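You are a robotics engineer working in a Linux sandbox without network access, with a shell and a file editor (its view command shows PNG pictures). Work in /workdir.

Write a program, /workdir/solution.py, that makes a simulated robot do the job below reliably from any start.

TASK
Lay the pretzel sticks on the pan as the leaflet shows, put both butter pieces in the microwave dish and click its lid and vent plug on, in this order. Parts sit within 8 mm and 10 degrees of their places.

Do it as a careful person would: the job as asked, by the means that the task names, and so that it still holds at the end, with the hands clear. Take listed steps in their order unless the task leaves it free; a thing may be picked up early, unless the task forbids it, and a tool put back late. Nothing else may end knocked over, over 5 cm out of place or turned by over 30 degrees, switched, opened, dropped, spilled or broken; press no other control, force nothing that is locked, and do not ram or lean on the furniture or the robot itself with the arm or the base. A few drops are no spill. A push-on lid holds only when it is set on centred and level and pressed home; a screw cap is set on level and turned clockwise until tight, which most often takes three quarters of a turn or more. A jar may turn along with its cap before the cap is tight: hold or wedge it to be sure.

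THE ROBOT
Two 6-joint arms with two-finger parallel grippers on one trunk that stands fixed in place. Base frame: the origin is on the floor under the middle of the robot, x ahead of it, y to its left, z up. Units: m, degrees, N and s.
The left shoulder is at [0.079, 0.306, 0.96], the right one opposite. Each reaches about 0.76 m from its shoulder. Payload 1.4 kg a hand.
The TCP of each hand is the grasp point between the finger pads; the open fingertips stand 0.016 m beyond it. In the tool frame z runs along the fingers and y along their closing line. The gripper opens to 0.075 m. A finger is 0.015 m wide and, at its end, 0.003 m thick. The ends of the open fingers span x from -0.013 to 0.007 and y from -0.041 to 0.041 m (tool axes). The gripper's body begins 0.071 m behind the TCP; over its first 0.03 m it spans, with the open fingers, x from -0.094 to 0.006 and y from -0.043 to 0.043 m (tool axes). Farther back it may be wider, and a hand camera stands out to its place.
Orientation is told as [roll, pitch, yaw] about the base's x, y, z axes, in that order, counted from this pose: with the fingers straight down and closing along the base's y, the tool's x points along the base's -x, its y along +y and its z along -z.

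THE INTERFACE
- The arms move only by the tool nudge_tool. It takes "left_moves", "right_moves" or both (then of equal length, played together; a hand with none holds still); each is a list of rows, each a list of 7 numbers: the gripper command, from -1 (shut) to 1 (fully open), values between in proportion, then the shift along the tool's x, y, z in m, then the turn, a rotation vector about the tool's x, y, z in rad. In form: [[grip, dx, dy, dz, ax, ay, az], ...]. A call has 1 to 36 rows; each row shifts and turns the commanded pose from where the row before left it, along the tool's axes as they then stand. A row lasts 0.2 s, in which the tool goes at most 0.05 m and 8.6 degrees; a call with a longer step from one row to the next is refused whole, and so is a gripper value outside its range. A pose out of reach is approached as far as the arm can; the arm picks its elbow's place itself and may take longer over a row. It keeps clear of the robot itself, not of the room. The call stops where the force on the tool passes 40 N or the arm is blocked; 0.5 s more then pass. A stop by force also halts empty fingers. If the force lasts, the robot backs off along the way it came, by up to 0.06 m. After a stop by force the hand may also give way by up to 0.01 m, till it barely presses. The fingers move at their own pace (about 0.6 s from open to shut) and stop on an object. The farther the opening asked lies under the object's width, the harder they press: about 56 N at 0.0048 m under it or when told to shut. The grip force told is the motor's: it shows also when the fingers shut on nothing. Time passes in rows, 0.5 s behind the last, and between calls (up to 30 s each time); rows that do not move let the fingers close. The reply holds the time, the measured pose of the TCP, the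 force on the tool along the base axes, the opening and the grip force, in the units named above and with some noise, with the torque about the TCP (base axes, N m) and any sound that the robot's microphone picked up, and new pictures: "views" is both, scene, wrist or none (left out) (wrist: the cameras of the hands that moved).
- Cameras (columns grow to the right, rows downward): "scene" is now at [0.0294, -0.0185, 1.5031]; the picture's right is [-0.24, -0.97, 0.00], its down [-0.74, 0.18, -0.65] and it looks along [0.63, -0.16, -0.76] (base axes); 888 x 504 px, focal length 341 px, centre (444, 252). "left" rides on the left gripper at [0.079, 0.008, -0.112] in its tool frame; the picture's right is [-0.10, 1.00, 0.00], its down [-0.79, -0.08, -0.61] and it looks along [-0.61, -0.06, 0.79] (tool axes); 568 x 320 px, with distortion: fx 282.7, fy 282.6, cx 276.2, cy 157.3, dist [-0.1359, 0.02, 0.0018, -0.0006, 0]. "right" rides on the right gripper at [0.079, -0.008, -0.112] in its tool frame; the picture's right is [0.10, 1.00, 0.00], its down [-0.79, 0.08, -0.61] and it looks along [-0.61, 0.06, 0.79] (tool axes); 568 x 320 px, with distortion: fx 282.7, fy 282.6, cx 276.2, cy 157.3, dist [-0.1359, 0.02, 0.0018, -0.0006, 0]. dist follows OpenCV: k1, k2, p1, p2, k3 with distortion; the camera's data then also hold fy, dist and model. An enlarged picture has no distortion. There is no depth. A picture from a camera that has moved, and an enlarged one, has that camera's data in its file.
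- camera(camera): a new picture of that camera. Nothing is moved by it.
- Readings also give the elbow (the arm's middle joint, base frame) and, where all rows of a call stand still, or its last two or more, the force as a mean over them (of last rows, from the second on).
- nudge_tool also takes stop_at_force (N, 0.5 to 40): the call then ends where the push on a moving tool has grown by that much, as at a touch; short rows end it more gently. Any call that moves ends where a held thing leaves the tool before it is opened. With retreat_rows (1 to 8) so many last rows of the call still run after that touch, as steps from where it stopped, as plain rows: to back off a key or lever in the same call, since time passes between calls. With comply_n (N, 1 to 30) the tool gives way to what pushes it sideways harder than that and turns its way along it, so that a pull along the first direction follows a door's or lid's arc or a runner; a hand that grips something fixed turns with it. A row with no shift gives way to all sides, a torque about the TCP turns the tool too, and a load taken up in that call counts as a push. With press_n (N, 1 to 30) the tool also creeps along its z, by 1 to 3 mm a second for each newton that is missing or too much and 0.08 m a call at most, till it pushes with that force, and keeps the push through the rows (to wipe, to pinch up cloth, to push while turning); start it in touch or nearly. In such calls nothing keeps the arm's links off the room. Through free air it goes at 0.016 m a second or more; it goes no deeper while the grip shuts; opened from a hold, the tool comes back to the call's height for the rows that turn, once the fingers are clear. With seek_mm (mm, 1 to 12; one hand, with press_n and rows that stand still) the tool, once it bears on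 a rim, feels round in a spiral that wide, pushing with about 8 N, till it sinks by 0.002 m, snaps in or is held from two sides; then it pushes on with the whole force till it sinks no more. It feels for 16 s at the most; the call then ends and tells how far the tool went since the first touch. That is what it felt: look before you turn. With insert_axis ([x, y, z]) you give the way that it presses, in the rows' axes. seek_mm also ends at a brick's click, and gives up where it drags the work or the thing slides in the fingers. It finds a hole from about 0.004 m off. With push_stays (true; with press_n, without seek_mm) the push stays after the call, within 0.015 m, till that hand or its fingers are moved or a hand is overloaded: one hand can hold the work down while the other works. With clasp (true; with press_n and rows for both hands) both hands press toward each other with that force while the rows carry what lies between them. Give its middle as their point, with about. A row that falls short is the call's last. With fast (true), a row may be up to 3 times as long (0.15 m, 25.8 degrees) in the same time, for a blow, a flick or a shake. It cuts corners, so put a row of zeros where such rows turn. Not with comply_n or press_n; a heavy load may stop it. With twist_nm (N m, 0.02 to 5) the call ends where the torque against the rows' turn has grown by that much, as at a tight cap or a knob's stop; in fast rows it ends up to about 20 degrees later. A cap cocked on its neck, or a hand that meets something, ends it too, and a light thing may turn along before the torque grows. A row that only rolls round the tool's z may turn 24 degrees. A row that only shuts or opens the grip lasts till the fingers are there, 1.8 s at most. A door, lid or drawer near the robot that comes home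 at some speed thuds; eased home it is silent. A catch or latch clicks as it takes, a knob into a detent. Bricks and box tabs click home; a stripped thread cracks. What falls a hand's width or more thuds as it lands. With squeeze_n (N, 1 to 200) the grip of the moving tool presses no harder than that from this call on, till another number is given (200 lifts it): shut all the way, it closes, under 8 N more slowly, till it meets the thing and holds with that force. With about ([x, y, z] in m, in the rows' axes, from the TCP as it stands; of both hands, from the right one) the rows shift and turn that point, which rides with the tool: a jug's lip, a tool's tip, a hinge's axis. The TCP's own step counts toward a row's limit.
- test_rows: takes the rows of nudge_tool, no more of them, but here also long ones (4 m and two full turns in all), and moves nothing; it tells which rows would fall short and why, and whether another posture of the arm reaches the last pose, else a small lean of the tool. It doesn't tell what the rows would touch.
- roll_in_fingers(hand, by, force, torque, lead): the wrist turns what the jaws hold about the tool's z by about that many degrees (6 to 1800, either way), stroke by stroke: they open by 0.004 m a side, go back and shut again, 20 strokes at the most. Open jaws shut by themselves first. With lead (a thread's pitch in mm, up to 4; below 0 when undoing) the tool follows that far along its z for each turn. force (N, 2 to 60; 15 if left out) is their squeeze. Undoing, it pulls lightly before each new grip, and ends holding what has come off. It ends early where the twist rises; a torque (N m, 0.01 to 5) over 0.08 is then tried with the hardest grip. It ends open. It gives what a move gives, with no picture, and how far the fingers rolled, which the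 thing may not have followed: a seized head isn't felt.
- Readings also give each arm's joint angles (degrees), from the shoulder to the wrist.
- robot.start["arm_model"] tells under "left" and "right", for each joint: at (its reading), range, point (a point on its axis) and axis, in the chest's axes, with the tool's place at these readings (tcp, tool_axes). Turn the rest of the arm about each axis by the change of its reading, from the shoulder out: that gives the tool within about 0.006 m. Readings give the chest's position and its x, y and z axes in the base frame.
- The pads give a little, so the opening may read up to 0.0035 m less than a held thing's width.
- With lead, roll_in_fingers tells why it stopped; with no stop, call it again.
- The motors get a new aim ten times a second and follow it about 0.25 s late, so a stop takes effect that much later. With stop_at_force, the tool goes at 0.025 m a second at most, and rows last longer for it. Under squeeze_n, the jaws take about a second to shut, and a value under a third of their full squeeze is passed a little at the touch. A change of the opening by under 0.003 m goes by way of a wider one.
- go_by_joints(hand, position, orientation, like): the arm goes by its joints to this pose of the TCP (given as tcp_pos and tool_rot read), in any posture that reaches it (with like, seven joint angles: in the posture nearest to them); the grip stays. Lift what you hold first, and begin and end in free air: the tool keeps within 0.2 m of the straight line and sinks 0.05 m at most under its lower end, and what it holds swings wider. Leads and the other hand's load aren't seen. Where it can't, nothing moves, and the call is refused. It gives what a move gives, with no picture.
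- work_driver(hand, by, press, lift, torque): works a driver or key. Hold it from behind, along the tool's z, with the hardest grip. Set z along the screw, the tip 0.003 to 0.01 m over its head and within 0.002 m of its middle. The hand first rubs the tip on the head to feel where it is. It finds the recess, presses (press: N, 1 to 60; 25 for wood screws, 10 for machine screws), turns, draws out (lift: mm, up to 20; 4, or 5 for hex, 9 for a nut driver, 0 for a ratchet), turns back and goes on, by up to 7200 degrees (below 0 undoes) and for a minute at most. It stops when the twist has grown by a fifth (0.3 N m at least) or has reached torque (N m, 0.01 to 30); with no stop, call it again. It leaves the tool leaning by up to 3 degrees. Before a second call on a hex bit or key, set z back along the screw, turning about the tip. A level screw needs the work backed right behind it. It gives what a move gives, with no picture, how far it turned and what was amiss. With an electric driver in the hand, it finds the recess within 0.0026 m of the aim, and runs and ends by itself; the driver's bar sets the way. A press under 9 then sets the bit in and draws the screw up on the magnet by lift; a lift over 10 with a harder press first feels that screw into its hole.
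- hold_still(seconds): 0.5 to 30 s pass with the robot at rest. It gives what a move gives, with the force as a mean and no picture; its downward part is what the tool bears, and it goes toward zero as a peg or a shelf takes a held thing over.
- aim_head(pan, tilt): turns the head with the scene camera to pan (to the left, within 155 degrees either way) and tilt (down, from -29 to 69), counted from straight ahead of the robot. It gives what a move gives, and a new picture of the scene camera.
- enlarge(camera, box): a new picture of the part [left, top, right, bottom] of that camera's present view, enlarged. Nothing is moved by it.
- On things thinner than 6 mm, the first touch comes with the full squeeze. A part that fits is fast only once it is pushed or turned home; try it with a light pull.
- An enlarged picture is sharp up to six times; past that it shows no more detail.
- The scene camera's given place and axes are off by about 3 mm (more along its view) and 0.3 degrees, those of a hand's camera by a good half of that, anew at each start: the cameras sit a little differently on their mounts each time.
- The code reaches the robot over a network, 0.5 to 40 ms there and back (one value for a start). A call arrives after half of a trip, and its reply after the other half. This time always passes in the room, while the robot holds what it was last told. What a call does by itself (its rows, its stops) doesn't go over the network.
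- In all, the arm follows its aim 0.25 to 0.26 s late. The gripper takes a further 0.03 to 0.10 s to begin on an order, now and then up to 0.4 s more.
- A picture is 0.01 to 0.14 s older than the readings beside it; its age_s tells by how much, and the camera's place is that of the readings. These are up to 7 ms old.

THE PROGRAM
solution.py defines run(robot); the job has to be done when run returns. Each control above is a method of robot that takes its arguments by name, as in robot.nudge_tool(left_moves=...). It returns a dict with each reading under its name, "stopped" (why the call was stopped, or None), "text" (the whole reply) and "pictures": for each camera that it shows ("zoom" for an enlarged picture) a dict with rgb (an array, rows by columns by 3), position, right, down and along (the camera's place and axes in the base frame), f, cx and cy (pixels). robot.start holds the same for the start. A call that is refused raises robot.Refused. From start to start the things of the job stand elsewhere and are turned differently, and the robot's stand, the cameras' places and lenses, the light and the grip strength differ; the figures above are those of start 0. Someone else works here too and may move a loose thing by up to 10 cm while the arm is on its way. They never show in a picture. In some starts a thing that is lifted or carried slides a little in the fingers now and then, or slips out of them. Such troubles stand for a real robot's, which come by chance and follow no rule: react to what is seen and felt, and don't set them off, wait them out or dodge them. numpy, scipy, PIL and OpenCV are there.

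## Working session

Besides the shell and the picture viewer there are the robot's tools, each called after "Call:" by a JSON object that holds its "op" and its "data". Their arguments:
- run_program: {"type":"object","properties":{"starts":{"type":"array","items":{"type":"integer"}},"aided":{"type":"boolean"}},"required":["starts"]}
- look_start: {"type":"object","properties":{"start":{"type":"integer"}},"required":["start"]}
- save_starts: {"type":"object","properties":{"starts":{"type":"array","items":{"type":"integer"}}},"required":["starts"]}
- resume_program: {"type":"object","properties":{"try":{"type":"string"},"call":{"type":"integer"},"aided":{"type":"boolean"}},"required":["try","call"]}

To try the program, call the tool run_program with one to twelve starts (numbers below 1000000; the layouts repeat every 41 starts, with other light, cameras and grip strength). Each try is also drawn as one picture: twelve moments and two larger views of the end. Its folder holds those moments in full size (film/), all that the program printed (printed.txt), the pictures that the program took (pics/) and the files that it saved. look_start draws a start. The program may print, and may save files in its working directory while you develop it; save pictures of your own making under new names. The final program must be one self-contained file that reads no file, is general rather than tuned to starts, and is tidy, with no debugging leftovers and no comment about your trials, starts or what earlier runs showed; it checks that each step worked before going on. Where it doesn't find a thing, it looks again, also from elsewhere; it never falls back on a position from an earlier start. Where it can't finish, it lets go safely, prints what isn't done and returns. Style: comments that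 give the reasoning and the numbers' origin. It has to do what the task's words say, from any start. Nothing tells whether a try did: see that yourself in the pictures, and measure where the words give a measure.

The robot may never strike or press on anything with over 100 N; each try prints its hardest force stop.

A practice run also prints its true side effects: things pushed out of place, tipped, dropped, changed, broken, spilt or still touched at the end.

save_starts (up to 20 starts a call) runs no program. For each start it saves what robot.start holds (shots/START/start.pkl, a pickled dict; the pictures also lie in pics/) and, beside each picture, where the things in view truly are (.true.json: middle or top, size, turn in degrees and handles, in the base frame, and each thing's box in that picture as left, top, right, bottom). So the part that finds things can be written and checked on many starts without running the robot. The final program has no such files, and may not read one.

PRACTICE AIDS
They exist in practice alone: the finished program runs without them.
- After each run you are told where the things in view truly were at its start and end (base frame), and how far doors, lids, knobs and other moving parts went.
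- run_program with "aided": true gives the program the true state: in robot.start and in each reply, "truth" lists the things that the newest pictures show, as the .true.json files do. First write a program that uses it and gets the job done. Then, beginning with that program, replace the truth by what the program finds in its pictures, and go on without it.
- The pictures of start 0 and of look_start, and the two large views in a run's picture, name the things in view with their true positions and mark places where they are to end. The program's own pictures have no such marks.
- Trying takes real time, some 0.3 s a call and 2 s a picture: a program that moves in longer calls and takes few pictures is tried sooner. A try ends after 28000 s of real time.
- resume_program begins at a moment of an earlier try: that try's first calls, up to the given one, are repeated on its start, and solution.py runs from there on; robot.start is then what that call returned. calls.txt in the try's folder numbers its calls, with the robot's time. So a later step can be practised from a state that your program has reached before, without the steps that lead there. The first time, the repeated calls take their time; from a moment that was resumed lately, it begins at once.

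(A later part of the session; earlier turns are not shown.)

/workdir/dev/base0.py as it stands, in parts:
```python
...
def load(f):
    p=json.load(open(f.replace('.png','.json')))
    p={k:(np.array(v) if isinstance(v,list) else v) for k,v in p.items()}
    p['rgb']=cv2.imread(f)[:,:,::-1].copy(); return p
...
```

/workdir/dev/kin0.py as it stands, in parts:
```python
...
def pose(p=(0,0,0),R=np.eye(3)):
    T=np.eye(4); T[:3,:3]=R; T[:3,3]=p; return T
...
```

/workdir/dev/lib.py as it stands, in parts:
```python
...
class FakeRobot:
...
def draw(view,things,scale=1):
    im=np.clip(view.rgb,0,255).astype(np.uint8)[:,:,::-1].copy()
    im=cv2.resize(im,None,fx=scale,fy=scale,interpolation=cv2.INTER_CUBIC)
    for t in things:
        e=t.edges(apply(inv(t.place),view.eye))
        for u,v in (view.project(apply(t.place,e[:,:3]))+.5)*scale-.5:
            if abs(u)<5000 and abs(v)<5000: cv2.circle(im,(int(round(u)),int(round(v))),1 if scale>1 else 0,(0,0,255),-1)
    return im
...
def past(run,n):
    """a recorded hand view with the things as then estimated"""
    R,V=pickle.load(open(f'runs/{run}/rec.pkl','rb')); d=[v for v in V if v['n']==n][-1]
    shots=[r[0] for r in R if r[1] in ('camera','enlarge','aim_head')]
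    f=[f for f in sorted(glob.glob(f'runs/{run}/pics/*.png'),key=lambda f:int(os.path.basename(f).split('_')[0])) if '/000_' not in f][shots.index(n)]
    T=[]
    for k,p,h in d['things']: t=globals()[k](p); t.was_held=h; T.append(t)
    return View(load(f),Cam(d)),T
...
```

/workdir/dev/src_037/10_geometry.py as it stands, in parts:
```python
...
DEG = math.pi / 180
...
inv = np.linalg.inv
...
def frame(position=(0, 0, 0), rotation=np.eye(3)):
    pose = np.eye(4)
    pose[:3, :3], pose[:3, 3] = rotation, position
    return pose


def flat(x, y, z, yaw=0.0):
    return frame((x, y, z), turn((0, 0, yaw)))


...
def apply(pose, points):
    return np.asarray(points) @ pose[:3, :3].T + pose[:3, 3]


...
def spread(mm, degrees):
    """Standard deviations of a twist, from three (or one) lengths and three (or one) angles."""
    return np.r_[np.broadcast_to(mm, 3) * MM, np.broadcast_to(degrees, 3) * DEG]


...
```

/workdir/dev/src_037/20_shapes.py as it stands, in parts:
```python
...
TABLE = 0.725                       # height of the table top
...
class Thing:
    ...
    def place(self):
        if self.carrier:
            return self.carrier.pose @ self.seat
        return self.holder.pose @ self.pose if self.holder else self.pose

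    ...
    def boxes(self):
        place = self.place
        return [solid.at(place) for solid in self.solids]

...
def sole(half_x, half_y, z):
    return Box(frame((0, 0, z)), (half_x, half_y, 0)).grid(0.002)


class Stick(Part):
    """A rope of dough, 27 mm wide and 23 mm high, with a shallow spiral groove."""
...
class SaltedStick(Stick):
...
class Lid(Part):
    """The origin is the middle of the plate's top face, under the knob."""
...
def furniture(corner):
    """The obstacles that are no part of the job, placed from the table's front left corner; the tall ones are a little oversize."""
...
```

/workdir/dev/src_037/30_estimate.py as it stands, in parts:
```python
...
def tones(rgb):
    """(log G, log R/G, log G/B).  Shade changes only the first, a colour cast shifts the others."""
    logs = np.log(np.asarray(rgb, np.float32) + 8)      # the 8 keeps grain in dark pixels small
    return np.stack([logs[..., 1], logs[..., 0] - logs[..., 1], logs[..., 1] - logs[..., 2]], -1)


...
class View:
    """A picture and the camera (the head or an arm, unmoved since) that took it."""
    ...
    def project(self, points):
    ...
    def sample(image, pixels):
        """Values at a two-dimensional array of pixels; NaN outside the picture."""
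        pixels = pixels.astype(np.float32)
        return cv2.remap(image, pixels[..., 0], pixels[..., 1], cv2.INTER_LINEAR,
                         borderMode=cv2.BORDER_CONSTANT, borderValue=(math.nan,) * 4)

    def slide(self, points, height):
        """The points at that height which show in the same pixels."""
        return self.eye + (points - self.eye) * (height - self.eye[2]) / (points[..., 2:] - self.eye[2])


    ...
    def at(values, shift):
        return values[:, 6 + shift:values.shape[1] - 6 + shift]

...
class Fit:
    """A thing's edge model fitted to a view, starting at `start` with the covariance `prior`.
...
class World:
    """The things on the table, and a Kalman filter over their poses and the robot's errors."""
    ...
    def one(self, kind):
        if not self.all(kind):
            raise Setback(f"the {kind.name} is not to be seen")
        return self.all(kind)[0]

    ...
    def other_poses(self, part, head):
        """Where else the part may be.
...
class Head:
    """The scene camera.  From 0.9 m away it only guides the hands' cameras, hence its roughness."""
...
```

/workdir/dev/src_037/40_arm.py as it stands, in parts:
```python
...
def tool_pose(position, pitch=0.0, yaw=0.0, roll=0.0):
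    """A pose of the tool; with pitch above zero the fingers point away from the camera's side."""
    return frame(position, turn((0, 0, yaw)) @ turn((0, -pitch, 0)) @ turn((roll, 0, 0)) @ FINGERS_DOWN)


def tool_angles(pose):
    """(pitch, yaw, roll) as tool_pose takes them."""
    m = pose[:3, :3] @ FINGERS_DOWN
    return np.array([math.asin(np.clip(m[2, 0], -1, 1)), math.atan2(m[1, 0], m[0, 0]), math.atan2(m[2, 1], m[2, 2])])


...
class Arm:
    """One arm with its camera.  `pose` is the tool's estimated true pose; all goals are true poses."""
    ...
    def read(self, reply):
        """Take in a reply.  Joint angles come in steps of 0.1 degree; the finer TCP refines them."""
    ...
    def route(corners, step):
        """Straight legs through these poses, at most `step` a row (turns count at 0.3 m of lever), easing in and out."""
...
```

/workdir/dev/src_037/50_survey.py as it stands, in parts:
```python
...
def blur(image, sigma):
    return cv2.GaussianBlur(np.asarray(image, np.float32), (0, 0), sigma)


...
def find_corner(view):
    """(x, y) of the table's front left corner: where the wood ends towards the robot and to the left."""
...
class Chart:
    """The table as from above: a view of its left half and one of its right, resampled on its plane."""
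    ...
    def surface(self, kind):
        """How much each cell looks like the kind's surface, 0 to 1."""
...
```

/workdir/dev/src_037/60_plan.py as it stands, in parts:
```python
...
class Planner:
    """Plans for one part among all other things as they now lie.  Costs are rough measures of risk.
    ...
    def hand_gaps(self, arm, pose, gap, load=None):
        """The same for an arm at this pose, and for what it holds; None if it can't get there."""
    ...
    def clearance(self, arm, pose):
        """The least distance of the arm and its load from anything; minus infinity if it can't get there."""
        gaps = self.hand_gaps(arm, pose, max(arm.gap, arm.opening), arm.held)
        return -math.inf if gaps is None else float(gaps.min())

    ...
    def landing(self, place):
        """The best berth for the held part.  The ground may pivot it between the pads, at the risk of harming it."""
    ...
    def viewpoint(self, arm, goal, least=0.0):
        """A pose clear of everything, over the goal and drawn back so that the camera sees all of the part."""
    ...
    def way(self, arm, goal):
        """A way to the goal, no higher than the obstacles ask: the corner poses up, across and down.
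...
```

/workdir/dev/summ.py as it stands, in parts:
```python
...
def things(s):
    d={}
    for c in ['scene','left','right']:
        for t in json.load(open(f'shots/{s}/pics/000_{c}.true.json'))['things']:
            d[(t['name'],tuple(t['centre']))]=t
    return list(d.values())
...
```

```bash
cd /workdir && sed -n '/best, limit = None, math.inf/,/^$/p' src/60_plan.py; grep -n "def tones" -A14 src/*.py | cut -d- -f3-; grep -n "colour\|tint\|\.cast" src/*.py | cut -c1-170; cat > /tmp/a.py <<'E'
exec(open('dev/lib.py').read())
for s,n in ((208,349),(210,330)):
    R,V=pickle.load(open(f'runs/037_start{s}/rec.pkl','rb'))
    r=[x for x in R if x[0]==n][0]; p=[x for x in R if x[0]==n-2][0][3]
    rows=np.array(r[2]['right_moves']); d=[v for v in V if v['n']==n-1][-1]
    print(np.round(np.cumsum(rows[:,1:4],0)@d['tool'][:3,:3].T*1e3)[:,[0,2]].T)
def T(v,p): 
    px=v.project(np.array(p)+sole(0.004,0.004,0))[None]; return tones(v.sample(blur(v.rgb,1.5),px)[0]).mean(0)
for s in (209,'035_start127'):
    d='runs/037_start209' if s==209 else 'runs/'+s
    w=World(); h=Head(None,w); z=sorted(glob.glob(d+'/pics/*_zoom.png'))
    h.wide=View(load(sorted(glob.glob(d+'/pics/*_scene.png'))[1]),h)
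    c=Chart([View(load(f),h) for f in z[:2]],find_corner(h.wide)); print(s,'corner',c.corner,'cast',h.cast)
    v=c.views[0]
    for n,p in (('salted',(.437,.396,.763)),('salted',(.248,.125,.749)),('rye',(.275,.303,.749)),('pan',(.439,-.042,.73)),('wood',(.3,0.0,.725)),('wood',(.3,.43,.725)),('plug',(.267,-.064,.748))): print('  ',n,T(v,p))
    cv2.imwrite(f'/tmp/c{s}.png',np.hstack([c.rgb[::-1,::-1,::-1]]+[np.dstack([255*c.surface(k)[::-1,::-1]]*3) for k in (SaltedStick,RyeStick)]))
cv2.imwrite('/tmp/m.png',np.vstack([cv2.imread('/tmp/c209.png'),cv2.imread('/tmp/c035_start127.png')]))
E
python3 /tmp/a.py; grep ^CAL runs/037_start209/log.txt | cut -c1-300; dev/lg.sh 037_start209 9 34 150 | grep look
```

```text
        best, limit = None, math.inf
        # A part is carried so high that it would clear the sticks on the board even if it swung.
        floor = 0.04 + arm.held.foot + arm.held.hang if arm.held else 0
        for height, (near, far), (duck, slant) in itertools.product(np.unique(np.maximum((0, 0.075, 0.1, 0.14, 0.2), floor)),
                                                                    ((0, 1), (0.28, 1), (0.28, 0.52), (0.28, 0.42)),
                                                                    ((0, 0), (0, 0.7), (0.035, 0.7), (0.06, 0.7), (0.1, 0.7))):
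            up, down = climb(arm.pose), climb(goal)[::-1]
            across = [up[-1], *(within(between(up[-1], down[0], share), near, far) for share in (0.2, 0.5, 0.8)), down[0]]
            corners = up + across + down
            cost = 3 * slant + 30 * duck + 10 * sum(norm(b[:3, 3] - a[:3, 3]) for a, b in zip(corners, corners[1:]))
            # The faster it goes, the more it strays, by up to 20 mm across with an empty hand.
            for leg, stray in ((up, 0.006), (across, 0.008 if arm.held else 0.013), (down, 0.006)):
                for pose in arm.route(leg, 0.02):
                    if cost < limit:
                        cost += 5 * math.exp(-max(self.clearance(arm, pose), -0.015) / stray)
            if cost < limit:
                best, limit = (up, across, down), cost
        return best
src/30_estimate.py:5:def tones(rgb):
    """(log G, log R/G, log G/B).  Shade changes only the first, a colour cast shifts the others."""
    logs = np.log(np.asarray(rgb, np.float32) + 8)      # the 8 keeps grain in dark pixels small
    return np.stack([logs[..., 1], logs[..., 0] - logs[..., 1], logs[..., 1] - logs[..., 2]], -1)


def likeness(rgb, colour, tint):
    """How near the pixels are to a colour (the last two of the tones), 0 to 1.

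    An overexposed channel may truly be as bright as the others ask.  That counts the less, the
    more it takes, and less again for pure white, which could be anything.
    """
    levels = np.log(rgb + 8) - np.float32([colour[0], 0, -colour[1]])
    lift = (levels.max(-1, keepdims=True) - levels) * np.clip((rgb - 240) / 10, 0, 1)
    plain, lifted = (np.exp(-0.5 * (np.diff(values) ** 2).sum(-1) / tint ** 2) for values in (levels, levels + lift))
src/20_shapes.py:18:# How an edge shows: where the thing's own colour ends, as any step, as a step down or up in
src/20_shapes.py:87:    colour: (log R/G, log G/B) with the pan's grey as zero; tint: how far that varies over it.
src/20_shapes.py:96:    colour, tint = (0.0, 0.0), 0.06
src/20_shapes.py:143:    name, tint, face = "pan", 0.09, (0.154, 0.093, 0.016, 0.0174)
src/20_shapes.py:157:    name, colour, tint = "dish", (0.09, 0.13), 0.09
src/20_shapes.py:169:    name, colour, tint = "dough board", (0.11, 0.17), 0.13
src/20_shapes.py:178:    name, colour = "butter board", (0.02, 0.03)
src/20_shapes.py:272:    name, count, colour, spots = "salted stick", 4, (0.09, 0.19), Pan.flutes[0::2]
src/20_shapes.py:276:    name, count, colour, spots = "rye stick", 3, (0.19, 0.29), Pan.flutes[1::2]
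src/20_shapes.py:280:    colour, tint = (0.09, 0.38), 0.08
src/20_shapes.py:309:    name, colour, tint = "lid", (-0.6, -0.36), 0.25
src/20_shapes.py:326:    name, colour, tint, face, edges, foot = "closed dish", Lid.colour, Lid.tint, Lid.face, Lid.edges, DISH_RIM + LID_PLATE
src/20_shapes.py:332:    name, colour, tint = "vent plug", (0.02, 0.05), 0.07
src/20_shapes.py:347:        """Its white sides take on the colour of what is near, so any step counts as an edge."""
src/30_estimate.py:6:    """(log G, log R/G, log G/B).  Shade changes only the first, a colour cast shifts the others."""
src/30_estimate.py:11:def likeness(rgb, colour, tint):
src/30_estimate.py:12:    """How near the pixels are to a colour (the last two of the tones), 0 to 1.
src/30_estimate.py:17:    levels = np.log(rgb + 8) - np.float32([colour[0], 0, -colour[1]])
src/30_estimate.py:19:    plain, lifted = (np.exp(-0.5 * (np.diff(values) ** 2).sum(-1) / tint ** 2) for values in (levels, levels + lift))
src/30_estimate.py:87:    # steps in colour count double.
src/30_estimate.py:96:    own, pale = (likeness(profile, np.multiply(thing.colour, share) + view.camera.cast, thing.tint) for share in (1, 0.55))
src/30_estimate.py:336:        self.robot, self.world, self.cast, self.wide = robot, world, np.zeros(2), None
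src/40_arm.py:72:        self.errors, self.cast = USUAL_ERRORS.copy(), np.zeros(2)
src/50_survey.py:5:WOOD = (0.25, 0.41)                 # the table's colour
src/50_survey.py:54:        # The wood is the measure of the camera's colour cast and of the uneven light.
src/50_survey.py:57:            camera.cast = np.median(tone[likeness(self.rgb, WOOD, 0.08) > 0.5][:, 1:], axis=0) - WOOD
src/50_survey.py:68:    def like(self, colour, tint):
src/50_survey.py:69:        return likeness(self.rgb, self.views[0].camera.cast + colour, tint)
src/50_survey.py:98:        own = self.like(kind.colour, kind.tint)
src/50_survey.py:102:            own *= 1.5 * self.specks                    # its colour is nearly the wood's
src/50_survey.py:104:            own = np.maximum(own, 0.7 * self.like(Butter.colour, Butter.tint))
src/70_job.py:135:                arm.cast = np.quantile(chroma, 0.35, axis=0)
[[  -9.  -20.  -34.  -47.  -56.  -64.  -70.  -73.  -86. -113. -140. -150. -158. -158. -158.]
 [  -5.   -5.   -4.    6.   19.   30.   40.   45.   47.   52.   56.   57.   58.   58.   58.]]
[[  -3.  -12.  -30.  -52.  -77. -101. -123. -141. -154. -154. -154.]
 [  -8.    0.    7.   17.   28.   38.   48.   56.   60.   60.   60.]]
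209 corner [0.22  0.478] cast [-0.075  0.03 ]
   salted [ 5.287 -0.052  0.135]
   salted [ 5.27  -0.054  0.133]
   rye [4.845 0.051 0.248]
   pan [ 4.946 -0.143 -0.046]
   wood [4.974 0.107 0.393]
   wood [4.833 0.152 0.415]
   plug [ 5.409 -0.117 -0.012]
035_start127 corner [0.218 0.476] cast [ 0.005 -0.008]
   salted [5.122 0.075 0.167]
   salted [4.933 0.086 0.192]
   rye [4.65  0.195 0.286]
   pan [ 4.792 -0.01  -0.008]
   wood [4.678 0.243 0.378]
   wood [4.703 0.264 0.41 ]
   plug [5.093 0.014 0.029]
CAL left off [ 0.1  0.4  0.6  2.5  3.2 -1.7] play [-1.4 -0.2  0.  -0.4 -0.7 -0.2] sag [0.  0.1 0.1 0.2 0.  0. ] base [13.9  1.1 -2.2  0.6 -1.  -0.5] mount [ 3.9  0.3 -0.3  0.1  0.   0. ] cast [-1.1  1.9] head [-1.3 -0.1  2.4  0.1 -0.   0.1]
CAL right off [-0.2  0.4 -0.7  4.4 -0.7  2.4] play [-1.6 -0.2  0.1 -0.1 -0.9 -0.3] sag [ 0.  -0.1 -0.1  0.   0.1  0. ] base [15.9  2.6 -0.4 -0.6 -0.2 -0.3] mount [-2.8 -0.9  5.8  0.  -0.   0.1] cast [-6.8 -2. ] head [-1.8  0.1  2.6  0.  -0.   0.1]
look 11 d [4. 17.2 -7. 5.5 -.5 -1.7] | Pan 225/.71/30.4, Lid 21/.86/2.8, Dish 109/.86/3.1, xSS 38/.06/1.5, xSS 24/.10/4.8, xRS 40/.16/2.7
look 13 d [1.6 0. .2 .1 -.5 .1] | Pan 244/.74/3.4, DB 75/.91/2.7, xSS 57/.14/1.7, xSS 50/.27/9.5, xSS 36/.05/3.0, xRS 67/.23/1.1, xRS 54/.11/3.3
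look 15 d [-0. -.1 -.9 .3 .1 -.3] | Pan 213/.60/1.0, Lid 90/.67/1.8, xDish 193/.69/2.5, BB 31/.87/.9, xRS 25/.29/5.6
look 17 d [.4 .4 1.5 -0. .1 .1] | Pan 220/.61/1.7, HB 81/.72/3.3
look 19 d [.8 .1 .6 -0. -0. -.1] | Pan 115/.67/1.2, Dish 41/.83/1.0, xSS 50/.06/.5, xSS 42/.22/7.5, xRS 60/.21/1.2
look 25 d [8. -7.8 -6. -2. 3.5 -2.8] | Pan 233/.77/19.6, Lid 33/.88/1.3, DB 33/.85/2.7, xSS 61/.37/6.8, xSS 69/.10/1.9, xRS 57/.20/2.4, xRS 66/.12/2.3
look 27 d [-1. .3 0. -.2 .3 -.2] | Pan 188/.68/1.4, xSS 76/.27/2.8, xRS 57/.06/2.7
look 29 d [.2 1.2 -2.6 .1 .2 .5] | Pan 208/.73/3.2, Lid 29/.81/1.5, xSS 25/.19/4.3, xSS 22/.19/.2, xRS 30/.21/.7, xRS 61/.13/3.7
look 31 d [.3 1.4 .5 -0. -.2 0.] | Pan 221/.65/1.8, Lid 92/.83/.7, Dish 170/.82/2.1, BB 31/.88/.7, xSS 53/.08/5.7, xRS 51/.21/.5
look 33 d [1.1 -.4 -0. .1 -.2 .1] | Pan 142/.79/1.6, DB 58/.76/1.7, xSS 39/.21/1.3, xSS 40/.07/4.1, xSS 57/.34/7.1, xSS 53/.13/2.0, xRS 67/.22/1.6, xR[ WARN:0@0.851] global loadsave.cpp:1063 imwrite_ Unsupported depth image for selected encoder is fallbacked to CV_8U.
```

View /tmp/m.png

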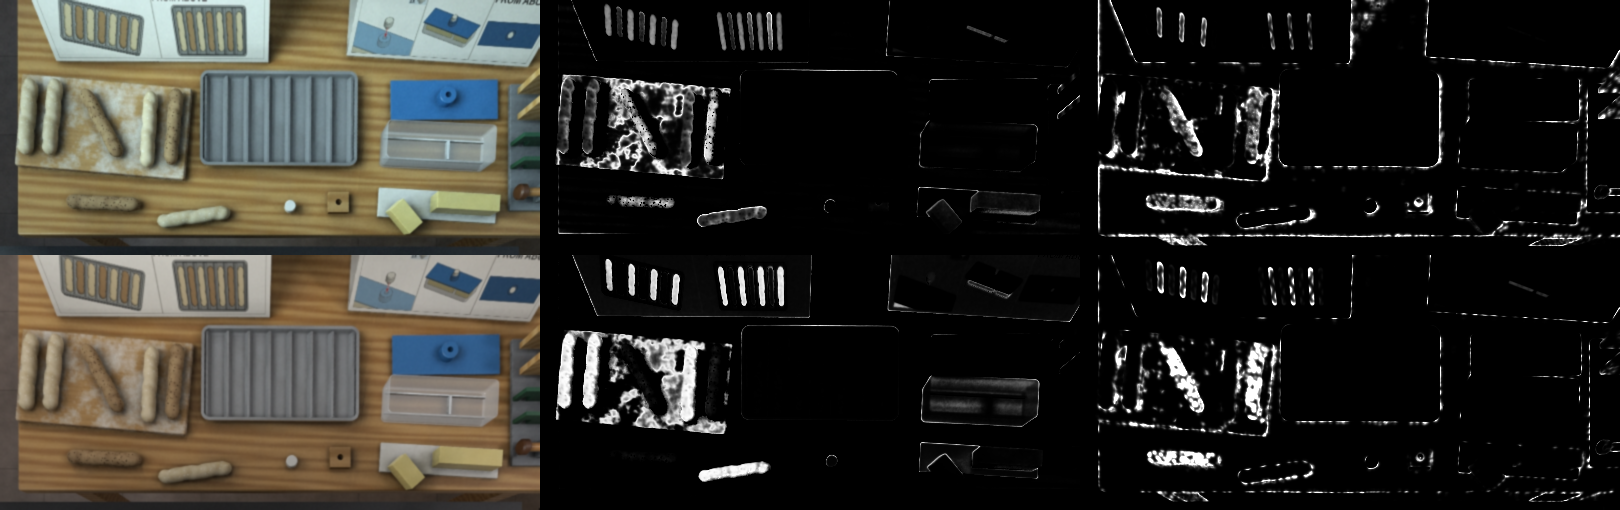

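```bash
cd /workdir && sed -n '/^class Planner/,/def clearance/p' src/60_plan.py; sed -n '/^def part_balls/,/^$/p' src/*.py; sed -n '/^class Lid/,/^class Closed/p' src/20_shapes.py; sed -n 66,80p src/40_arm.py; cat > /tmp/b.py <<'E'
exec(open('dev/lib.py').read())
def T(v,p): 
    px=v.project(np.array(p)+sole(0.004,0.004,0))[None]; return tones(v.sample(blur(v.rgb,1.5),px)[0]).mean(0)
v,Ts=past('037_start209',38); print('cast',v.camera.cast,'stick',T(v,(.251,.129,.748)),T(v,(.255,.10,.748)),'pan',T(v,(.37,.08,.73)))
R,V=pickle.load(open('runs/037_start209/rec.pkl','rb'))
for d in V[:10]:
    v,Ts=past('037_start209',d['n']); pan=Ts[0]
    px=v.project(apply(pan.pose, sole(0.14, 0.08, 0.01)))[None]
    c=tones(v.sample(v.rgb, px)[v.sample(v.free, px) > 0.5]); print(d['arm'],np.quantile(c,[.35,.5],axis=0).ravel())
for n in (58,61):
  try:
    v,Ts=past('037_start209',n); print(n,v.camera.cast,T(v,(.441,.448,.763)),T(v,(.441,.40,.763)))
  except Exception as e: print(e)
E
python3 /tmp/b.py; grep -c "xSS" runs/037_start209/log.txt; dev/lg.sh 037_start209 57 80 150 | grep look
```

```text
class Planner:
    """Plans for one part among all other things as they now lie.  Costs are rough measures of risk.

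    With `steady`, the hand is already down among the things and must not swing round any more.
    """

    def __init__(self, world, part=None, steady=False):
        self.world, self.part, self.steady, self.known = world, part, steady, {}
        boxes = world.fixed + [box for thing in world.things if thing is not part for box in thing.boxes()]
        self.poses, self.halves, self.radii = (np.float32([getattr(box, field) for box in boxes])
                                               for field in ("pose", "half", "radius"))

    def gaps(self, balls):
        """The least distance of each obstacle from these balls."""
        balls = np.float32(balls)
        beyond = np.abs((balls[:, :3] - self.poses[:, None, :3, 3]) @ self.poses[:, :3, :3]) - self.halves[:, None]
        x, y, z = np.moveaxis(beyond, -1, 0)
        distance = np.sqrt(np.maximum(x, 0) ** 2 + np.maximum(y, 0) ** 2 + np.maximum(z, 0) ** 2)
        return (distance + np.minimum(np.maximum(np.maximum(x, y), z), 0) - balls[:, 3]).min(1) - self.radii

    def hand_gaps(self, arm, pose, gap, load=None):
        """The same for an arm at this pose, and for what it holds; None if it can't get there."""
        joints = arm.solve(pose)
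        if joints is None:
            return None
        balls, widest = (hand_balls(round(opening / MM), arm.side) for opening in (gap, FULL_GAP))
        (_, _, elbow, upper, lower, _), axes, reading = arm.chain(joints, arm.seat)
        if reading[0, 3] < 0.35 and any(np.any(box.distance(apply(reading, widest[:, :3])) < widest[:, 3]) for box in BODY):
            return None
        if load:
            balls = np.vstack([balls, moved_balls(load.pose, part_balls(load))])
        # The fifth joint's motor stands out in front of the wrist; it is what would meet the shelf.
        wrist = np.c_[[lower + 0.07 * arm.side * axes[4], lower, upper, 0.7 * upper + 0.3 * elbow], (0.041, 0.05, 0.05, 0.06)]
        return self.gaps(np.vstack([moved_balls(pose, balls), moved_balls(pose @ inv(reading), wrist)]))

    def clearance(self, arm, pose):
def part_balls(part):
    """Balls that cover a part, in its own frame."""
    return np.array([(*point, solid.radius) for solid in part.solids for point in solid.grid(0.012)])

class Lid(Part):
    """The origin is the middle of the plate's top face, under the knob."""
    name, colour, tint = "lid", (-0.6, -0.36), 0.25
    face, foot, sole = (0.106, 0.039, 0.001, 0.0), LID_TOP, sole(0.106, 0.039, -LID_TOP)
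    plate = Box.between((-0.106, -0.039, -LID_PLATE), (0.106, 0.039, 0))
    solids = [plate, Box.between((-0.098, -0.031, -LID_TOP), (0.098, 0.031, 0)),
              Box.between((-0.0125, -0.0125, 0), (0.0125, 0.0125, KNOB_TOP))]
    width, squeeze, weight, catch, grip_zone = 2 * KNOB_RADIUS, 40, 0.5, 24, (0.0025, KNOB_TOP)
    aspects = np.outer(np.arange(12) * 15 * DEG, UP)    # the knob is round
    pitches, offsets = np.r_[Part.pitches, 43 * DEG], (0.0, -0.005)     # it lies farthest of all
    nudges = ((0, 0), (2.5, 0), (-2.5, 0), (0, 2), (0, -2))             # it hides the dish's ends from the camera
    spots = [flat(0, 0, DISH_RIM + LID_PLATE)]

    def edges(self, eye):
        return np.vstack([box_edges(Lid.plate, eye, creases=False), circle(0.0055, KNOB_TOP, DARK, 24)])


class ClosedDish(Thing):

    def __init__(self, robot, world, name):
        self.robot, self.world, self.name = robot, world, name
        side = self.side = 1 if name == "left" else -1
        self.seat = frame((0.06, 0.3 * side, robot.start["chest position"][2]))
        self.axes = np.array([(0, 0, -side), (0, 1, 0), (0, 1, 0), (0, 1, 0), (side, 0, 0), (0, 0, side)], float)
        self.errors, self.cast = USUAL_ERRORS.copy(), np.zeros(2)
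        world.enter(self, ARM_SPREAD)
        self.astray = 0                         # its pictures in a row in which nothing was where it was expected
        self.play = np.zeros(6)                 # -1 to 1: which way each joint has last moved
        self.lag = np.array([-FRICTION_LAG, FRICTION_LAG])      # going down, going up; adapts
        self.joints, self.held, self.opening = None, None, FULL_GAP
        self.command = None                     # the pose that the motors aim at, as far as it is known
        self.read(robot.start)
        self.mount = inv(self.reading) @ given_pose(robot.start["pictures"][name])
cast [-0.068 -0.02 ] stick [5.293 0.022 0.164] [5.253 0.022 0.16 ] pan [ 4.822 -0.066 -0.02 ]
left [ 4.755 -0.012  0.019  4.839 -0.01   0.021]
left [ 4.711 -0.011  0.018  4.809 -0.009  0.021]
left [ 4.68  -0.009  0.023  4.769 -0.007  0.026]
left [ 4.827 -0.01   0.015  4.895 -0.008  0.017]
left [ 4.779 -0.013  0.019  4.853 -0.011  0.021]
right [ 4.748 -0.067 -0.02   4.829 -0.064 -0.017]
right [ 4.706 -0.065 -0.018  4.992 -0.062 -0.015]
right [ 4.616 -0.063 -0.012  4.709 -0.06  -0.008]
right [ 4.75  -0.067 -0.016  4.815 -0.064 -0.013]
right [ 4.729 -0.067 -0.019  4.818 -0.064 -0.016]
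58 [-0.011  0.019] [5.007 0.083 0.217] [4.976 0.107 0.226]
61 [-0.011  0.019] [4.611 0.093 0.215] [4.749 0.127 0.232]
31
look 58 d [1. 2.4 2.2 .6 -.2 .1] | DB 50/.77/3.2, xSS 23/.13/.7, xSS 39/.17/2.0, xSS 46/.20/15.8, SS 76/.41/2.2
look 61 d [-.8 .7 -.1 .2 .1 .1] | DB 37/.62/1.8, xSS 47/.12/1.5, SS 69/.47/3.2
look 68 d [-.3 .2 -.4 0. .1 0.] | DB 37/.55/1.5, xSS 46/.11/1.5, SS 38/.48/.7 | held [0. 0. 0. 0. 0. 0.]
look 70 d [-1.4 .3 -3. .3 0. -.1] | Pan 120/.63/2.5, Lid 90/.64/1.3, Dish 48/.91/1.8, SS 40/.57/3.5 | held [.6 -0. .1 -.1 -.1 -.2]
look 72 d [-.3 -.1 -.3 -.1 .1 -0.] | Pan 140/.63/1.1, Lid 28/.66/.2, xDish 54/.21/.4, SS 41/.64/4.6 | held [1.1 0. .2 -.1 -.1 -.3]
```

```bash
cd /workdir; cat > /tmp/c.py <<'E'
exec(open('dev/lib.py').read())
def setup(run,n):
    R,V=pickle.load(open(f'runs/{run}/rec.pkl','rb')); d=[v for v in V if v['n']==n][-1]
    st=pickle.load(open(sorted(glob.glob('shots/*/start.pkl'))[0],'rb'))
    st.update([x for x in R if x[0]<=n and 'right_tcp_pos' in x[3]][-1][3])
    w=World(); h=Head(None,w); h.wide=View(load(sorted(glob.glob(f'runs/{run}/pics/*_scene.png'))[1]),h)
    w.corner=find_corner(h.wide); z=sorted(glob.glob(f'runs/{run}/pics/*_zoom.png'))
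    w.fixed=furniture(w.corner)+Chart([View(load(f),h) for f in z[:2]],w.corner).leaflets
    a=Arm(FakeRobot([st]),w,d['arm']); a.pose=d['tool']; a.opening=0
    v,T=past(run,n); w.things=T
    for t in T:
        if t.was_held: t.pose=inv(a.pose)@t.pose; t.holder=a; a.held=t
    return w,h,a,v
if __name__=='__main__':
  for run,n in (('037_start208',348),('037_start210',329)):
    w,h,a,v=setup(run,n); P=Planner(w,a.held); pl=w.one(Dish).place@Lid.spots[0]
    g=P.viewpoint(a,P.landing(pl).at(pl),0)
    names=['table','rest','shelf','rack','rack','rack']+['card']*(len(w.fixed)-6)+[t.name for t in w.things if t is not a.held for b in t.boxes()]
    print(run,'hang',a.held.hang,'lid',a.held.centre,'dish',w.one(Dish).centre)
    for nm,leg in zip('uad',P.way(a,g)):
        for p in a.route(leg,0.02):
            G=P.hand_gaps(a,p,a.gap,a.held); o=np.argsort(G)[:1]
            print(' ',nm,p[:3,3],[(names[i],round(G[i]*1e3)) for i in o],'shelf',round(G[2]*1e3))
E
python3 /tmp/c.py; cat > /tmp/d.py <<'E'
exec(open('/tmp/c.py').read().split("if __name__")[0])
v,T=past('037_start209',38)
s=SaltedStick(flat(.251,.129,.736,98*DEG))
for dx in (-.006,0,.006):
  for dy in (-.008,0,.008):
    f=Fit(v,s,frame((dx,dy,0))@s.pose,np.diag(spread((6,6,2),(2,2,4))**2)); print(dx,dy,f.seen,round(f.quality,2),f.pose[:3,3])
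s.pose=f.pose
a=draw(v,[s],2)
w,h,arm,v=setup('037_start206',127); s=SaltedStick(flat(.595,.513,.737,173*DEG)); w.things.append(s)
print(len(w.other_poses(s,h)))
for z in (0,.007,.014,.021):
    p=flat(*h.wide.slide(s.centre,TABLE+s.foot+z),173*DEG); f=Fit(v,s,p,np.diag(spread((3,3,2),(4,4,3))**2)); print(z,p[:3,3],f.seen,round(f.quality,2),round(f.surprise,1),f.pose[:3,3])
    if z==.014: q=f.pose
s.pose=q
cv2.imwrite('/tmp/m.png',np.hstack([a[:,300:],draw(v,[s],2)[:,300:]]))
print(Stick.least_quality,Stick.chance)
E
python3 /tmp/d.py; sed -n 78,112p src/30_estimate.py; sed -n '/^class Stick/,/^class Salted/p' src/20_shapes.py
```

```text
037_start208 hang 0.0 lid [ 0.496 -0.408  0.757] dish [ 0.385 -0.401  0.725]
  u [ 0.485 -0.405  0.776] [('dish', 12)] shelf 13
  u [ 0.473 -0.403  0.776] [('dish', 0)] shelf 13
  u [ 0.458 -0.399  0.776] [('dish', -1)] shelf 16
  u [ 0.448 -0.396  0.79 ] [('dish', -1)] shelf 8
  u [ 0.437 -0.394  0.806] [('dish', 6)] shelf 6
  u [ 0.427 -0.391  0.822] [('shelf', 11)] shelf 11
  u [ 0.417 -0.389  0.837] [('shelf', 20)] shelf 20
  u [ 0.408 -0.386  0.849] [('shelf', 29)] shelf 29
  u [ 0.401 -0.385  0.859] [('shelf', 36)] shelf 36
  u [ 0.397 -0.384  0.865] [('shelf', 40)] shelf 40
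  a [ 0.39  -0.384  0.865] [('shelf', 47)] shelf 47
  a [ 0.378 -0.384  0.865] [('shelf', 60)] shelf 60
  a [ 0.362 -0.385  0.865] [('dish', 64)] shelf 77
  a [ 0.344 -0.385  0.865] [('dish', 64)] shelf 95
  a [ 0.326 -0.385  0.865] [('dish', 64)] shelf 114
  a [ 0.31  -0.386  0.865] [('dish', 64)] shelf 131
  a [ 0.297 -0.386  0.865] [('dish', 66)] shelf 144
  a [ 0.29  -0.386  0.865] [('dish', 68)] shelf 151
  d [ 0.295 -0.388  0.858] [('dish', 60)] shelf 147
  d [ 0.303 -0.391  0.845] [('dish', 45)] shelf 138
  d [ 0.317 -0.396  0.838] [('dish', 38)] shelf 124
  d [ 0.332 -0.402  0.838] [('dish', 38)] shelf 110
  d [ 0.34  -0.405  0.838] [('dish', 38)] shelf 101
037_start210 hang 0.0 lid [ 0.552 -0.362  0.759] dish [ 0.442 -0.353  0.725]
  u [ 0.546 -0.362  0.778] [('shelf', 11)] shelf 11
  a [ 0.539 -0.362  0.781] [('shelf', 8)] shelf 8
  a [ 0.528 -0.362  0.785] [('shelf', 4)] shelf 4
  a [ 0.514 -0.361  0.791] [('dish', -1)] shelf 2
  a [ 0.497 -0.361  0.797] [('dish', -1)] shelf 7
  a [ 0.479 -0.361  0.805] [('dish', 4)] shelf 18
  a [ 0.461 -0.36   0.812] [('dish', 12)] shelf 34
  a [ 0.443 -0.36   0.819] [('dish', 19)] shelf 51
  a [ 0.426 -0.359  0.826] [('dish', 25)] shelf 67
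  a [ 0.412 -0.359  0.831] [('dish', 31)] shelf 81
  a [ 0.401 -0.359  0.836] [('dish', 35)] shelf 92
  a [ 0.395 -0.359  0.838] [('dish', 38)] shelf 99
  d [ 0.395 -0.359  0.838] [('dish', 38)] shelf 99
-0.006 -0.008 76 0.15 [0.249 0.125 0.736]
-0.006 0 76 0.21 [0.248 0.132 0.736]
-0.006 0.008 76 0.21 [0.247 0.141 0.736]
0 -0.008 76 0.14 [0.249 0.124 0.737]
0 0 76 0.21 [0.248 0.132 0.736]
0 0.008 76 0.21 [0.247 0.141 0.736]
0.006 -0.008 76 0.14 [0.25  0.124 0.737]
0.006 0 76 0.21 [0.249 0.132 0.737]
0.006 0.008 76 0.18 [0.247 0.14  0.736]
1
0 [0.595 0.513 0.736] 76 0.04 1.3 [0.596 0.517 0.737]
0.007 [0.59  0.509 0.743] 76 0.36 4.0 [0.59  0.498 0.747]
0.014 [0.585 0.504 0.751] 76 0.51 1.3 [0.584 0.5   0.751]
0.021 [0.579 0.499 0.757] 76 0.56 1.7 [0.578 0.503 0.755]
0.21 0.1
    free = np.isfinite(profile[..., 0])
    if not isinstance(thing, Fingers):
        free &= view.sample(view.free, line) > 0.5
    profile = np.nan_to_num(profile)

    def at(values, shift):
        return values[:, 6 + shift:values.shape[1] - 6 + shift]

    # Steps count relative to the local brightness.  Shadows make steps in brightness alone, so
    # steps in colour count double.
    level = (profile[..., 1] * free).sum(1, keepdims=True) / (free.sum(1, keepdims=True) + 1) + 15
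    step = (at(profile, -2) - at(profile, 2)) / level[..., None]
    drop = step.mean(2)
    change = np.sqrt(drop ** 2 + 4 * ((step - drop[..., None]) ** 2).sum(2))
    grey = profile.mean(2)
    ridge = (2 * at(grey, 0) - at(grey, -4) - at(grey, 4)) / level
    looks = looks[:, None]
    strength = np.maximum(np.select([looks == BRIGHT, looks == DARK, looks == LINE], [drop, -drop, ridge], change), 0)
    own, pale = (likeness(profile, np.multiply(thing.colour, share) + view.camera.cast, thing.tint) for share in (1, 0.55))
    glaring = 0.6 * pale * (profile[..., 1] > 160)
    trust = np.where(looks == OUTLINE, np.sqrt(at(np.maximum(own, glaring), -5)) * (1 - 0.7 * at(own, 5)), 1)
    trust = trust * at(free, -5) * at(free, 5) * strength ** 2 / (strength ** 2 + np.where(looks == OUTLINE, 0.08, 0.04) ** 2)

    before, here, after = strength[:, :-2], strength[:, 1:-1], strength[:, 2:]
    peak = (here >= before) & (here > after)
    exact = offsets[7:-7] + np.clip(0.25 * (before - after) / np.minimum(before - 2 * here + after, -1e-9), -0.5, 0.5)
    score = peak * trust[:, 1:-1] * np.exp(-0.5 * (exact / window[:, None]) ** 2)
    best = np.arange(len(pixels)), score.argmax(1)
    centre = len(offsets) // 2
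    return exact[best], score[best], free[:, centre - 5] & free[:, centre + 5]


class Fit:
    """A thing's edge model fitted to a view, starting at `start` with the covariance `prior`.

class Stick(Part):
    """A rope of dough, 27 mm wide and 23 mm high, with a shallow spiral groove."""
    face, foot = (0.0725, 0.0135, 0.013, 0.0), STICK_RADIUS
    roughness, softness, least_quality = (0.7, 4.0, 2.0), 0.1, 0.21
    solids, sole = [Box(frame(), (0.060, 0, 0), 0.0125)], sole(0.062, 0.002, -STICK_RADIUS)
    # The dough springs back from 7 N, at which it is 21 mm wide, and dents under more.  The fingers may
    # pass their limit on force at the touch, so they meet it gently, and their way is limited as well.
    width, squeeze, pinch, weight, grip_zone = 0.0265, 2.0, 0.020, 0.5, (-0.007, 0.007)
    offsets, leans, swings = np.arange(-3, 4) * 0.015, np.arange(-3, 4) * 8 * DEG, np.arange(-7, 8) * 12 * DEG
    flop = 28 * DEG     # dough takes such a fall, but may break when it is bent

    def edges(self, eye):
        # Scaled by its semi-axes, it is a capsule of radius 1.
        scale = np.array([0.0135, self.shown_width / 2, 0.0112])
        eye = eye / scale
        across = unit(np.cross(eye, (1, 0, 0)))
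        angles, rows = np.linspace(-1.3, 1.3, 11), []
        for s in (-1, 1):
            end = np.array([s * 0.059, 0, 0]) / scale
            rows.append(straight(s * across - end, s * across + end, s * across, OUTLINE, 0.32))
            view = unit(eye - end)
            outward = np.outer(np.cos(angles), s * np.cross(across, view)) + np.outer(np.sin(angles), across)
            rows.append(edge_rows(end + outward, np.cross(view, outward), outward, OUTLINE))
        return np.vstack(rows) * np.r_[scale, scale, np.ones(4)]

    def off(self, pose):
        local = inv(pose) @ self.place
        return norm(local[:3, 3]), math.acos(min(1, abs(local[0, 0])))

    def shows_as(self, find, view):
        return self.covers(find, view) if self.carrier else super().shows_as(find, view)


class SaltedStick(Stick):
```

View /tmp/m.png

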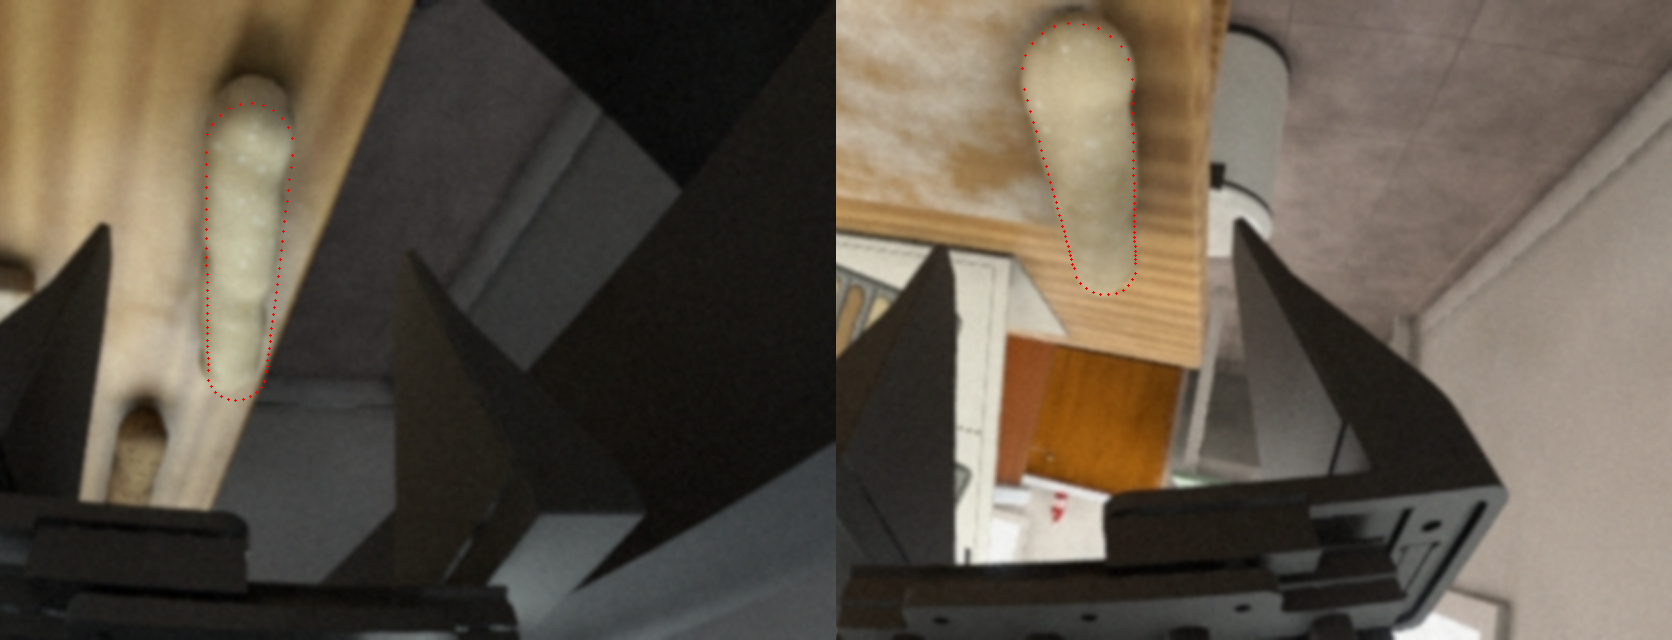

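```bash
cd /workdir && sed -n '/def strain/,/def relay/p' src/60_plan.py | head -90; sed -n '/^def grasps/,/^$/p' src/60_plan.py; grep -n "pitches" src/20_shapes.py | cut -c1-160; python3 - <<'E'
import glob,re,collections
C=collections.defaultdict(list)
for f in sorted(glob.glob('runs/0[23]*_start*/log.txt')):
    L=[l for l in open(f) if l.startswith(('TAKE','SETBACK','END','SHOVE'))]
    for i,l in enumerate(L[:-1]):
        m=re.match(r'TAKE \d+ lid \((\S+) \S+ (\S+).*grasp \(\S+ \S+ \S+ p(-?\d+).*to dish',l)
        if m and float(m[2])<.75: C[m[3]].append('.' if 'plug' in L[i+1] else 'D' if 'dish is not' in L[i+1] else 'c' if 'click' in L[i+1] else 'h' if 'home' in L[i+1] else '?')
for k in sorted(C,key=int): print(k,''.join(C[k]))
E
cat > /tmp/e.py <<'E'
exec(open('/tmp/c.py').read().split("if __name__")[0])
for run,n in (('037_start208',348),('037_start210',329)):
    w,h,a,v=setup(run,n); lid=a.held.place; p0=a.pose.copy(); y=tool_angles(p0)[1]
    for pitch in (15,20,25,30,35,40):
        a.pose=tool_pose(p0[:3,3],pitch*DEG,y); a.held.pose=inv(a.pose)@lid
        P=Planner(w,a.held); pl=w.one(Dish).place@Lid.spots[0]; g0=P.landing(pl).at(pl); g=P.viewpoint(a,g0,0)
        c=[P.clearance(a,p) for leg in P.way(a,g) for p in a.route(leg,0.02)]
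        up=P.hand_gaps(a,frame((-0.025,0,0.03))@a.pose,a.gap)[2]
        print(run,pitch,round(min(c)*1e3),'shelf up',round(up*1e3))
E
python3 /tmp/e.py
```

```text
    def strain(self, arm, pose):
        """The cost of working at this pose: near the end of the arm's reach, or where it went wrong before."""
        spare = arm.spare_reach(pose)
        spare = spare and min(spare, arm.spare_reach(raised(pose, 0.04)))
        if spare < 0.0008:
            return math.inf
        return 4 * math.exp(-spare / 0.008) + sum(4 * math.exp(-norm(twist_to(pose, mishap) / spread(15, 12)) ** 2)
                                                  for mishap in self.world.mishaps)

    def turns(self, arm, place, grasp):
        """The symmetries and leans in which the arm reaches the part at that place: (cost, turn)."""
        options, leans = [], self.part.leans
        lean_cost = {lean: 0.8 * (number - len(leans) // 2) ** 2 for number, lean in enumerate(leans)}
        for spin, lean in itertools.product(np.arange(0, 2 * math.pi - 0.01, self.part.period), leans):
            turned = frame(rotation=turn((0, 0, spin)) @ turn((lean, 0, 0)))
            pose = place @ turned @ grasp
            swing = norm(twist_to(pose, arm.pose)[3:]) if self.steady else 0
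            # With one finger higher than the other, a lying plug is rolled over instead of gripped.
            skew = (pose[2, 1] / (8 * DEG)) ** 2 * isinstance(self.part, Plug)
            if pose[2, 2] < -0.4 and swing < 25 * DEG:
                options.append((lean_cost[lean] + skew + swing / (5 * DEG) + self.strain(arm, pose), turned))
        return sorted(options, key=lambda option: option[0])

    def berth(self, arm, place, grasp, taking):
        """The best way to take the part from that place or to let go of it there, or None."""
        key = (arm, place.tobytes(), grasp.tobytes(), taking)
            # A wide opening forgives a wrong estimate; a lift makes the grip shallower or the fall deeper.
            rooms = ((0.018, 0), (0.012, 0.5), (0.007, 1.8)) if taking else ((0.005, 0),)
            lifts = np.arange(0, 0.78 * np.ptp(self.part.grip_zone) if taking else 0.011, 0.0015)
            self.known[key], limit = None, math.inf
            for (cost, turned), lift, (room, price) in itertools.product(self.turns(arm, place, grasp), lifts, rooms):
                cost += price + ((lift / 0.0022) ** 2 if taking else lift / 0.001)
                if cost >= limit:
                    continue
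                berth = Berth(cost, turned, grasp, lift, self.part.width + room)
                pose = berth.at(place)
                gaps = self.hand_gaps(arm, pose, berth.opening)
                # Shut on the part, the fingers must be clear too, or they would straddle a ridge of the pan.
                if gaps is not None and gaps.min() > 0 and self.hand_gaps(arm, pose, self.part.width).min() > 0:
                    cost += (5 if taking else 1) * np.exp(-gaps / 0.002).sum()
                    above = self.hand_gaps(arm, backed(pose, self.hover(arm, pose)), berth.opening) if cost < limit else None
                    cost += math.inf if above is None else 10 * math.exp(-above.min() / 0.004)
                    if cost < limit:
                        self.known[key], limit = berth._replace(cost=cost), cost

    def landing(self, place):
        """The best berth for the held part.  The ground may pivot it between the pads, at the risk of harming it."""
        part, best = self.part, None
        for angle in sorted(part.swings, key=abs) if part.lightly_held else [0]:
            grasp = inv(part.swung(angle))
            cost = pitch_cost(tool_angles(grasp)[0]) + math.sqrt(abs(angle) / DEG) + 3 * (0 < part.flop < abs(angle))
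            berth = (not best or cost < best.cost) and self.berth(part.holder, place, grasp, False)
            best = cheapest([best, berth and berth._replace(cost=berth.cost + cost)])
        return best

    def direct(self, arms, start, anchor, spot, limit=math.inf):
        """The best plan that takes the part from `start` to the spot in one grip, or None."""
        goal, best = spot if anchor is None else anchor.place @ spot, None
        for (cost, grasp), arm in itertools.product(grasps(type(self.part)), arms):
            for place, taking in ((start, True), (goal, False)):
                berth = self.berth(arm, place, grasp, taking) if cost < limit else None
                cost += berth.cost if berth else math.inf
            if cost < limit:
                best, limit = Plan(cost, self.part, arm, grasp, anchor, spot), cost
        return best

    def ease(self, arms, place, taking, limit=math.inf):
        """The least cost of taking the part from that place or leaving it there, or `limit` if that is less."""
        for (cost, grasp), arm in itertools.product(grasps(type(self.part)), arms):
            berth = cost < limit and self.berth(arm, place, grasp, taking)
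            limit = min(limit, cost + berth.cost) if berth else limit
        return limit

    def free_spots(self, near):
        """Poses on the table or the dough board with room round the part, those nearest `near` first."""
        kind, balls, spots = type(self.part), part_balls(self.part), []
        boards = [box for board in self.world.all(DoughBoard) for box in board.boxes()]
        table = self.world.fixed[TOP]
        for x, y, yaw in itertools.product(np.arange(0.035, 0.3, 0.015), np.arange(-0.95, -0.05, 0.025), np.arange(4) * 45 * DEG):
            spot = flat(*(self.world.corner + (x, y)), TABLE, yaw)
            ends = apply(spot, [(-kind.face[0], 0, 0), (kind.face[0], 0, 0)])
            ground = ground_under(ends, boards)
            if np.ptp(ground) == 0 and np.all(table.distance(ends + (-0.01, 0.01, 0)) < MM):
                spot = raised(spot, ground[0] - TABLE + kind.foot)
                around = self.gaps(moved_balls(spot, balls))[self.poses[:, 2, 3] + self.halves[:, 2] + self.radii > ground[0] + MM]
                if around.min() > 0.012:
                    spots.append((near(spot[:3, 3]) - min(around.min(), 0.03), spot))
        spots = [spot for _, spot in sorted(spots, key=lambda entry: entry[0])]
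def grasps(kind):
    """The ways to grip a kind of part, best first: (cost, tool pose in its frame)."""
    (low, high), options = kind.grip_zone, []
    for pitch, offset, aspect in itertools.product(kind.pitches, kind.offsets, kind.aspects):
        rise, ahead = pad_reach(pitch, high - low)
        grasp = frame(rotation=turn(aspect)) @ tool_pose((offset - ahead.mean(), 0, low + rise), pitch)
        # Gripped off its middle, a part may swing.  Held askew, the lid hides the dish's ends from the camera.
        swing = np.interp(abs(offset), (0, 0.005, 0.015, 0.03, 0.045), (0, 3, 4, 7, 12))
        options.append((pitch_cost(pitch) + swing + 5 * abs(math.cos(aspect[2])) * (kind is Lid), grasp))
    return sorted(options, key=lambda option: option[0])

193:    pitches: of the hand; pitching it outward adds reach, until the camera meets the table at 40 degrees.
203:    pitches, offsets, aspects = np.arange(-30, 41, 5) * DEG, (0.0,), ((0, 0, 0),)
316:    pitches, offsets = np.r_[Part.pitches, 43 * DEG], (0.0, -0.005)     # it lies farthest of all
342:    pitches, aspects = np.arange(-45, 66, 5) * DEG, ((0, 0, 0), (math.pi, 0, 0))
5 .
15 .D..D.DDDD
20 ..??????h..D..D......D...?..D.
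25 .?...???..
30 ???????DD?.?
35 ????????????
40 ???
43 ????
037_start208 15 -1 shelf up -13
037_start208 20 -1 shelf up -4
037_start208 25 4 shelf up 11
037_start208 30 8 shelf up 27
037_start208 35 18 shelf up 45
037_start208 40 18 shelf up 62
037_start210 15 -1 shelf up -15
037_start210 20 -1 shelf up -4
037_start210 25 4 shelf up 11
037_start210 30 9 shelf up 28
037_start210 35 19 shelf up 45
037_start210 40 19 shelf up 63
```

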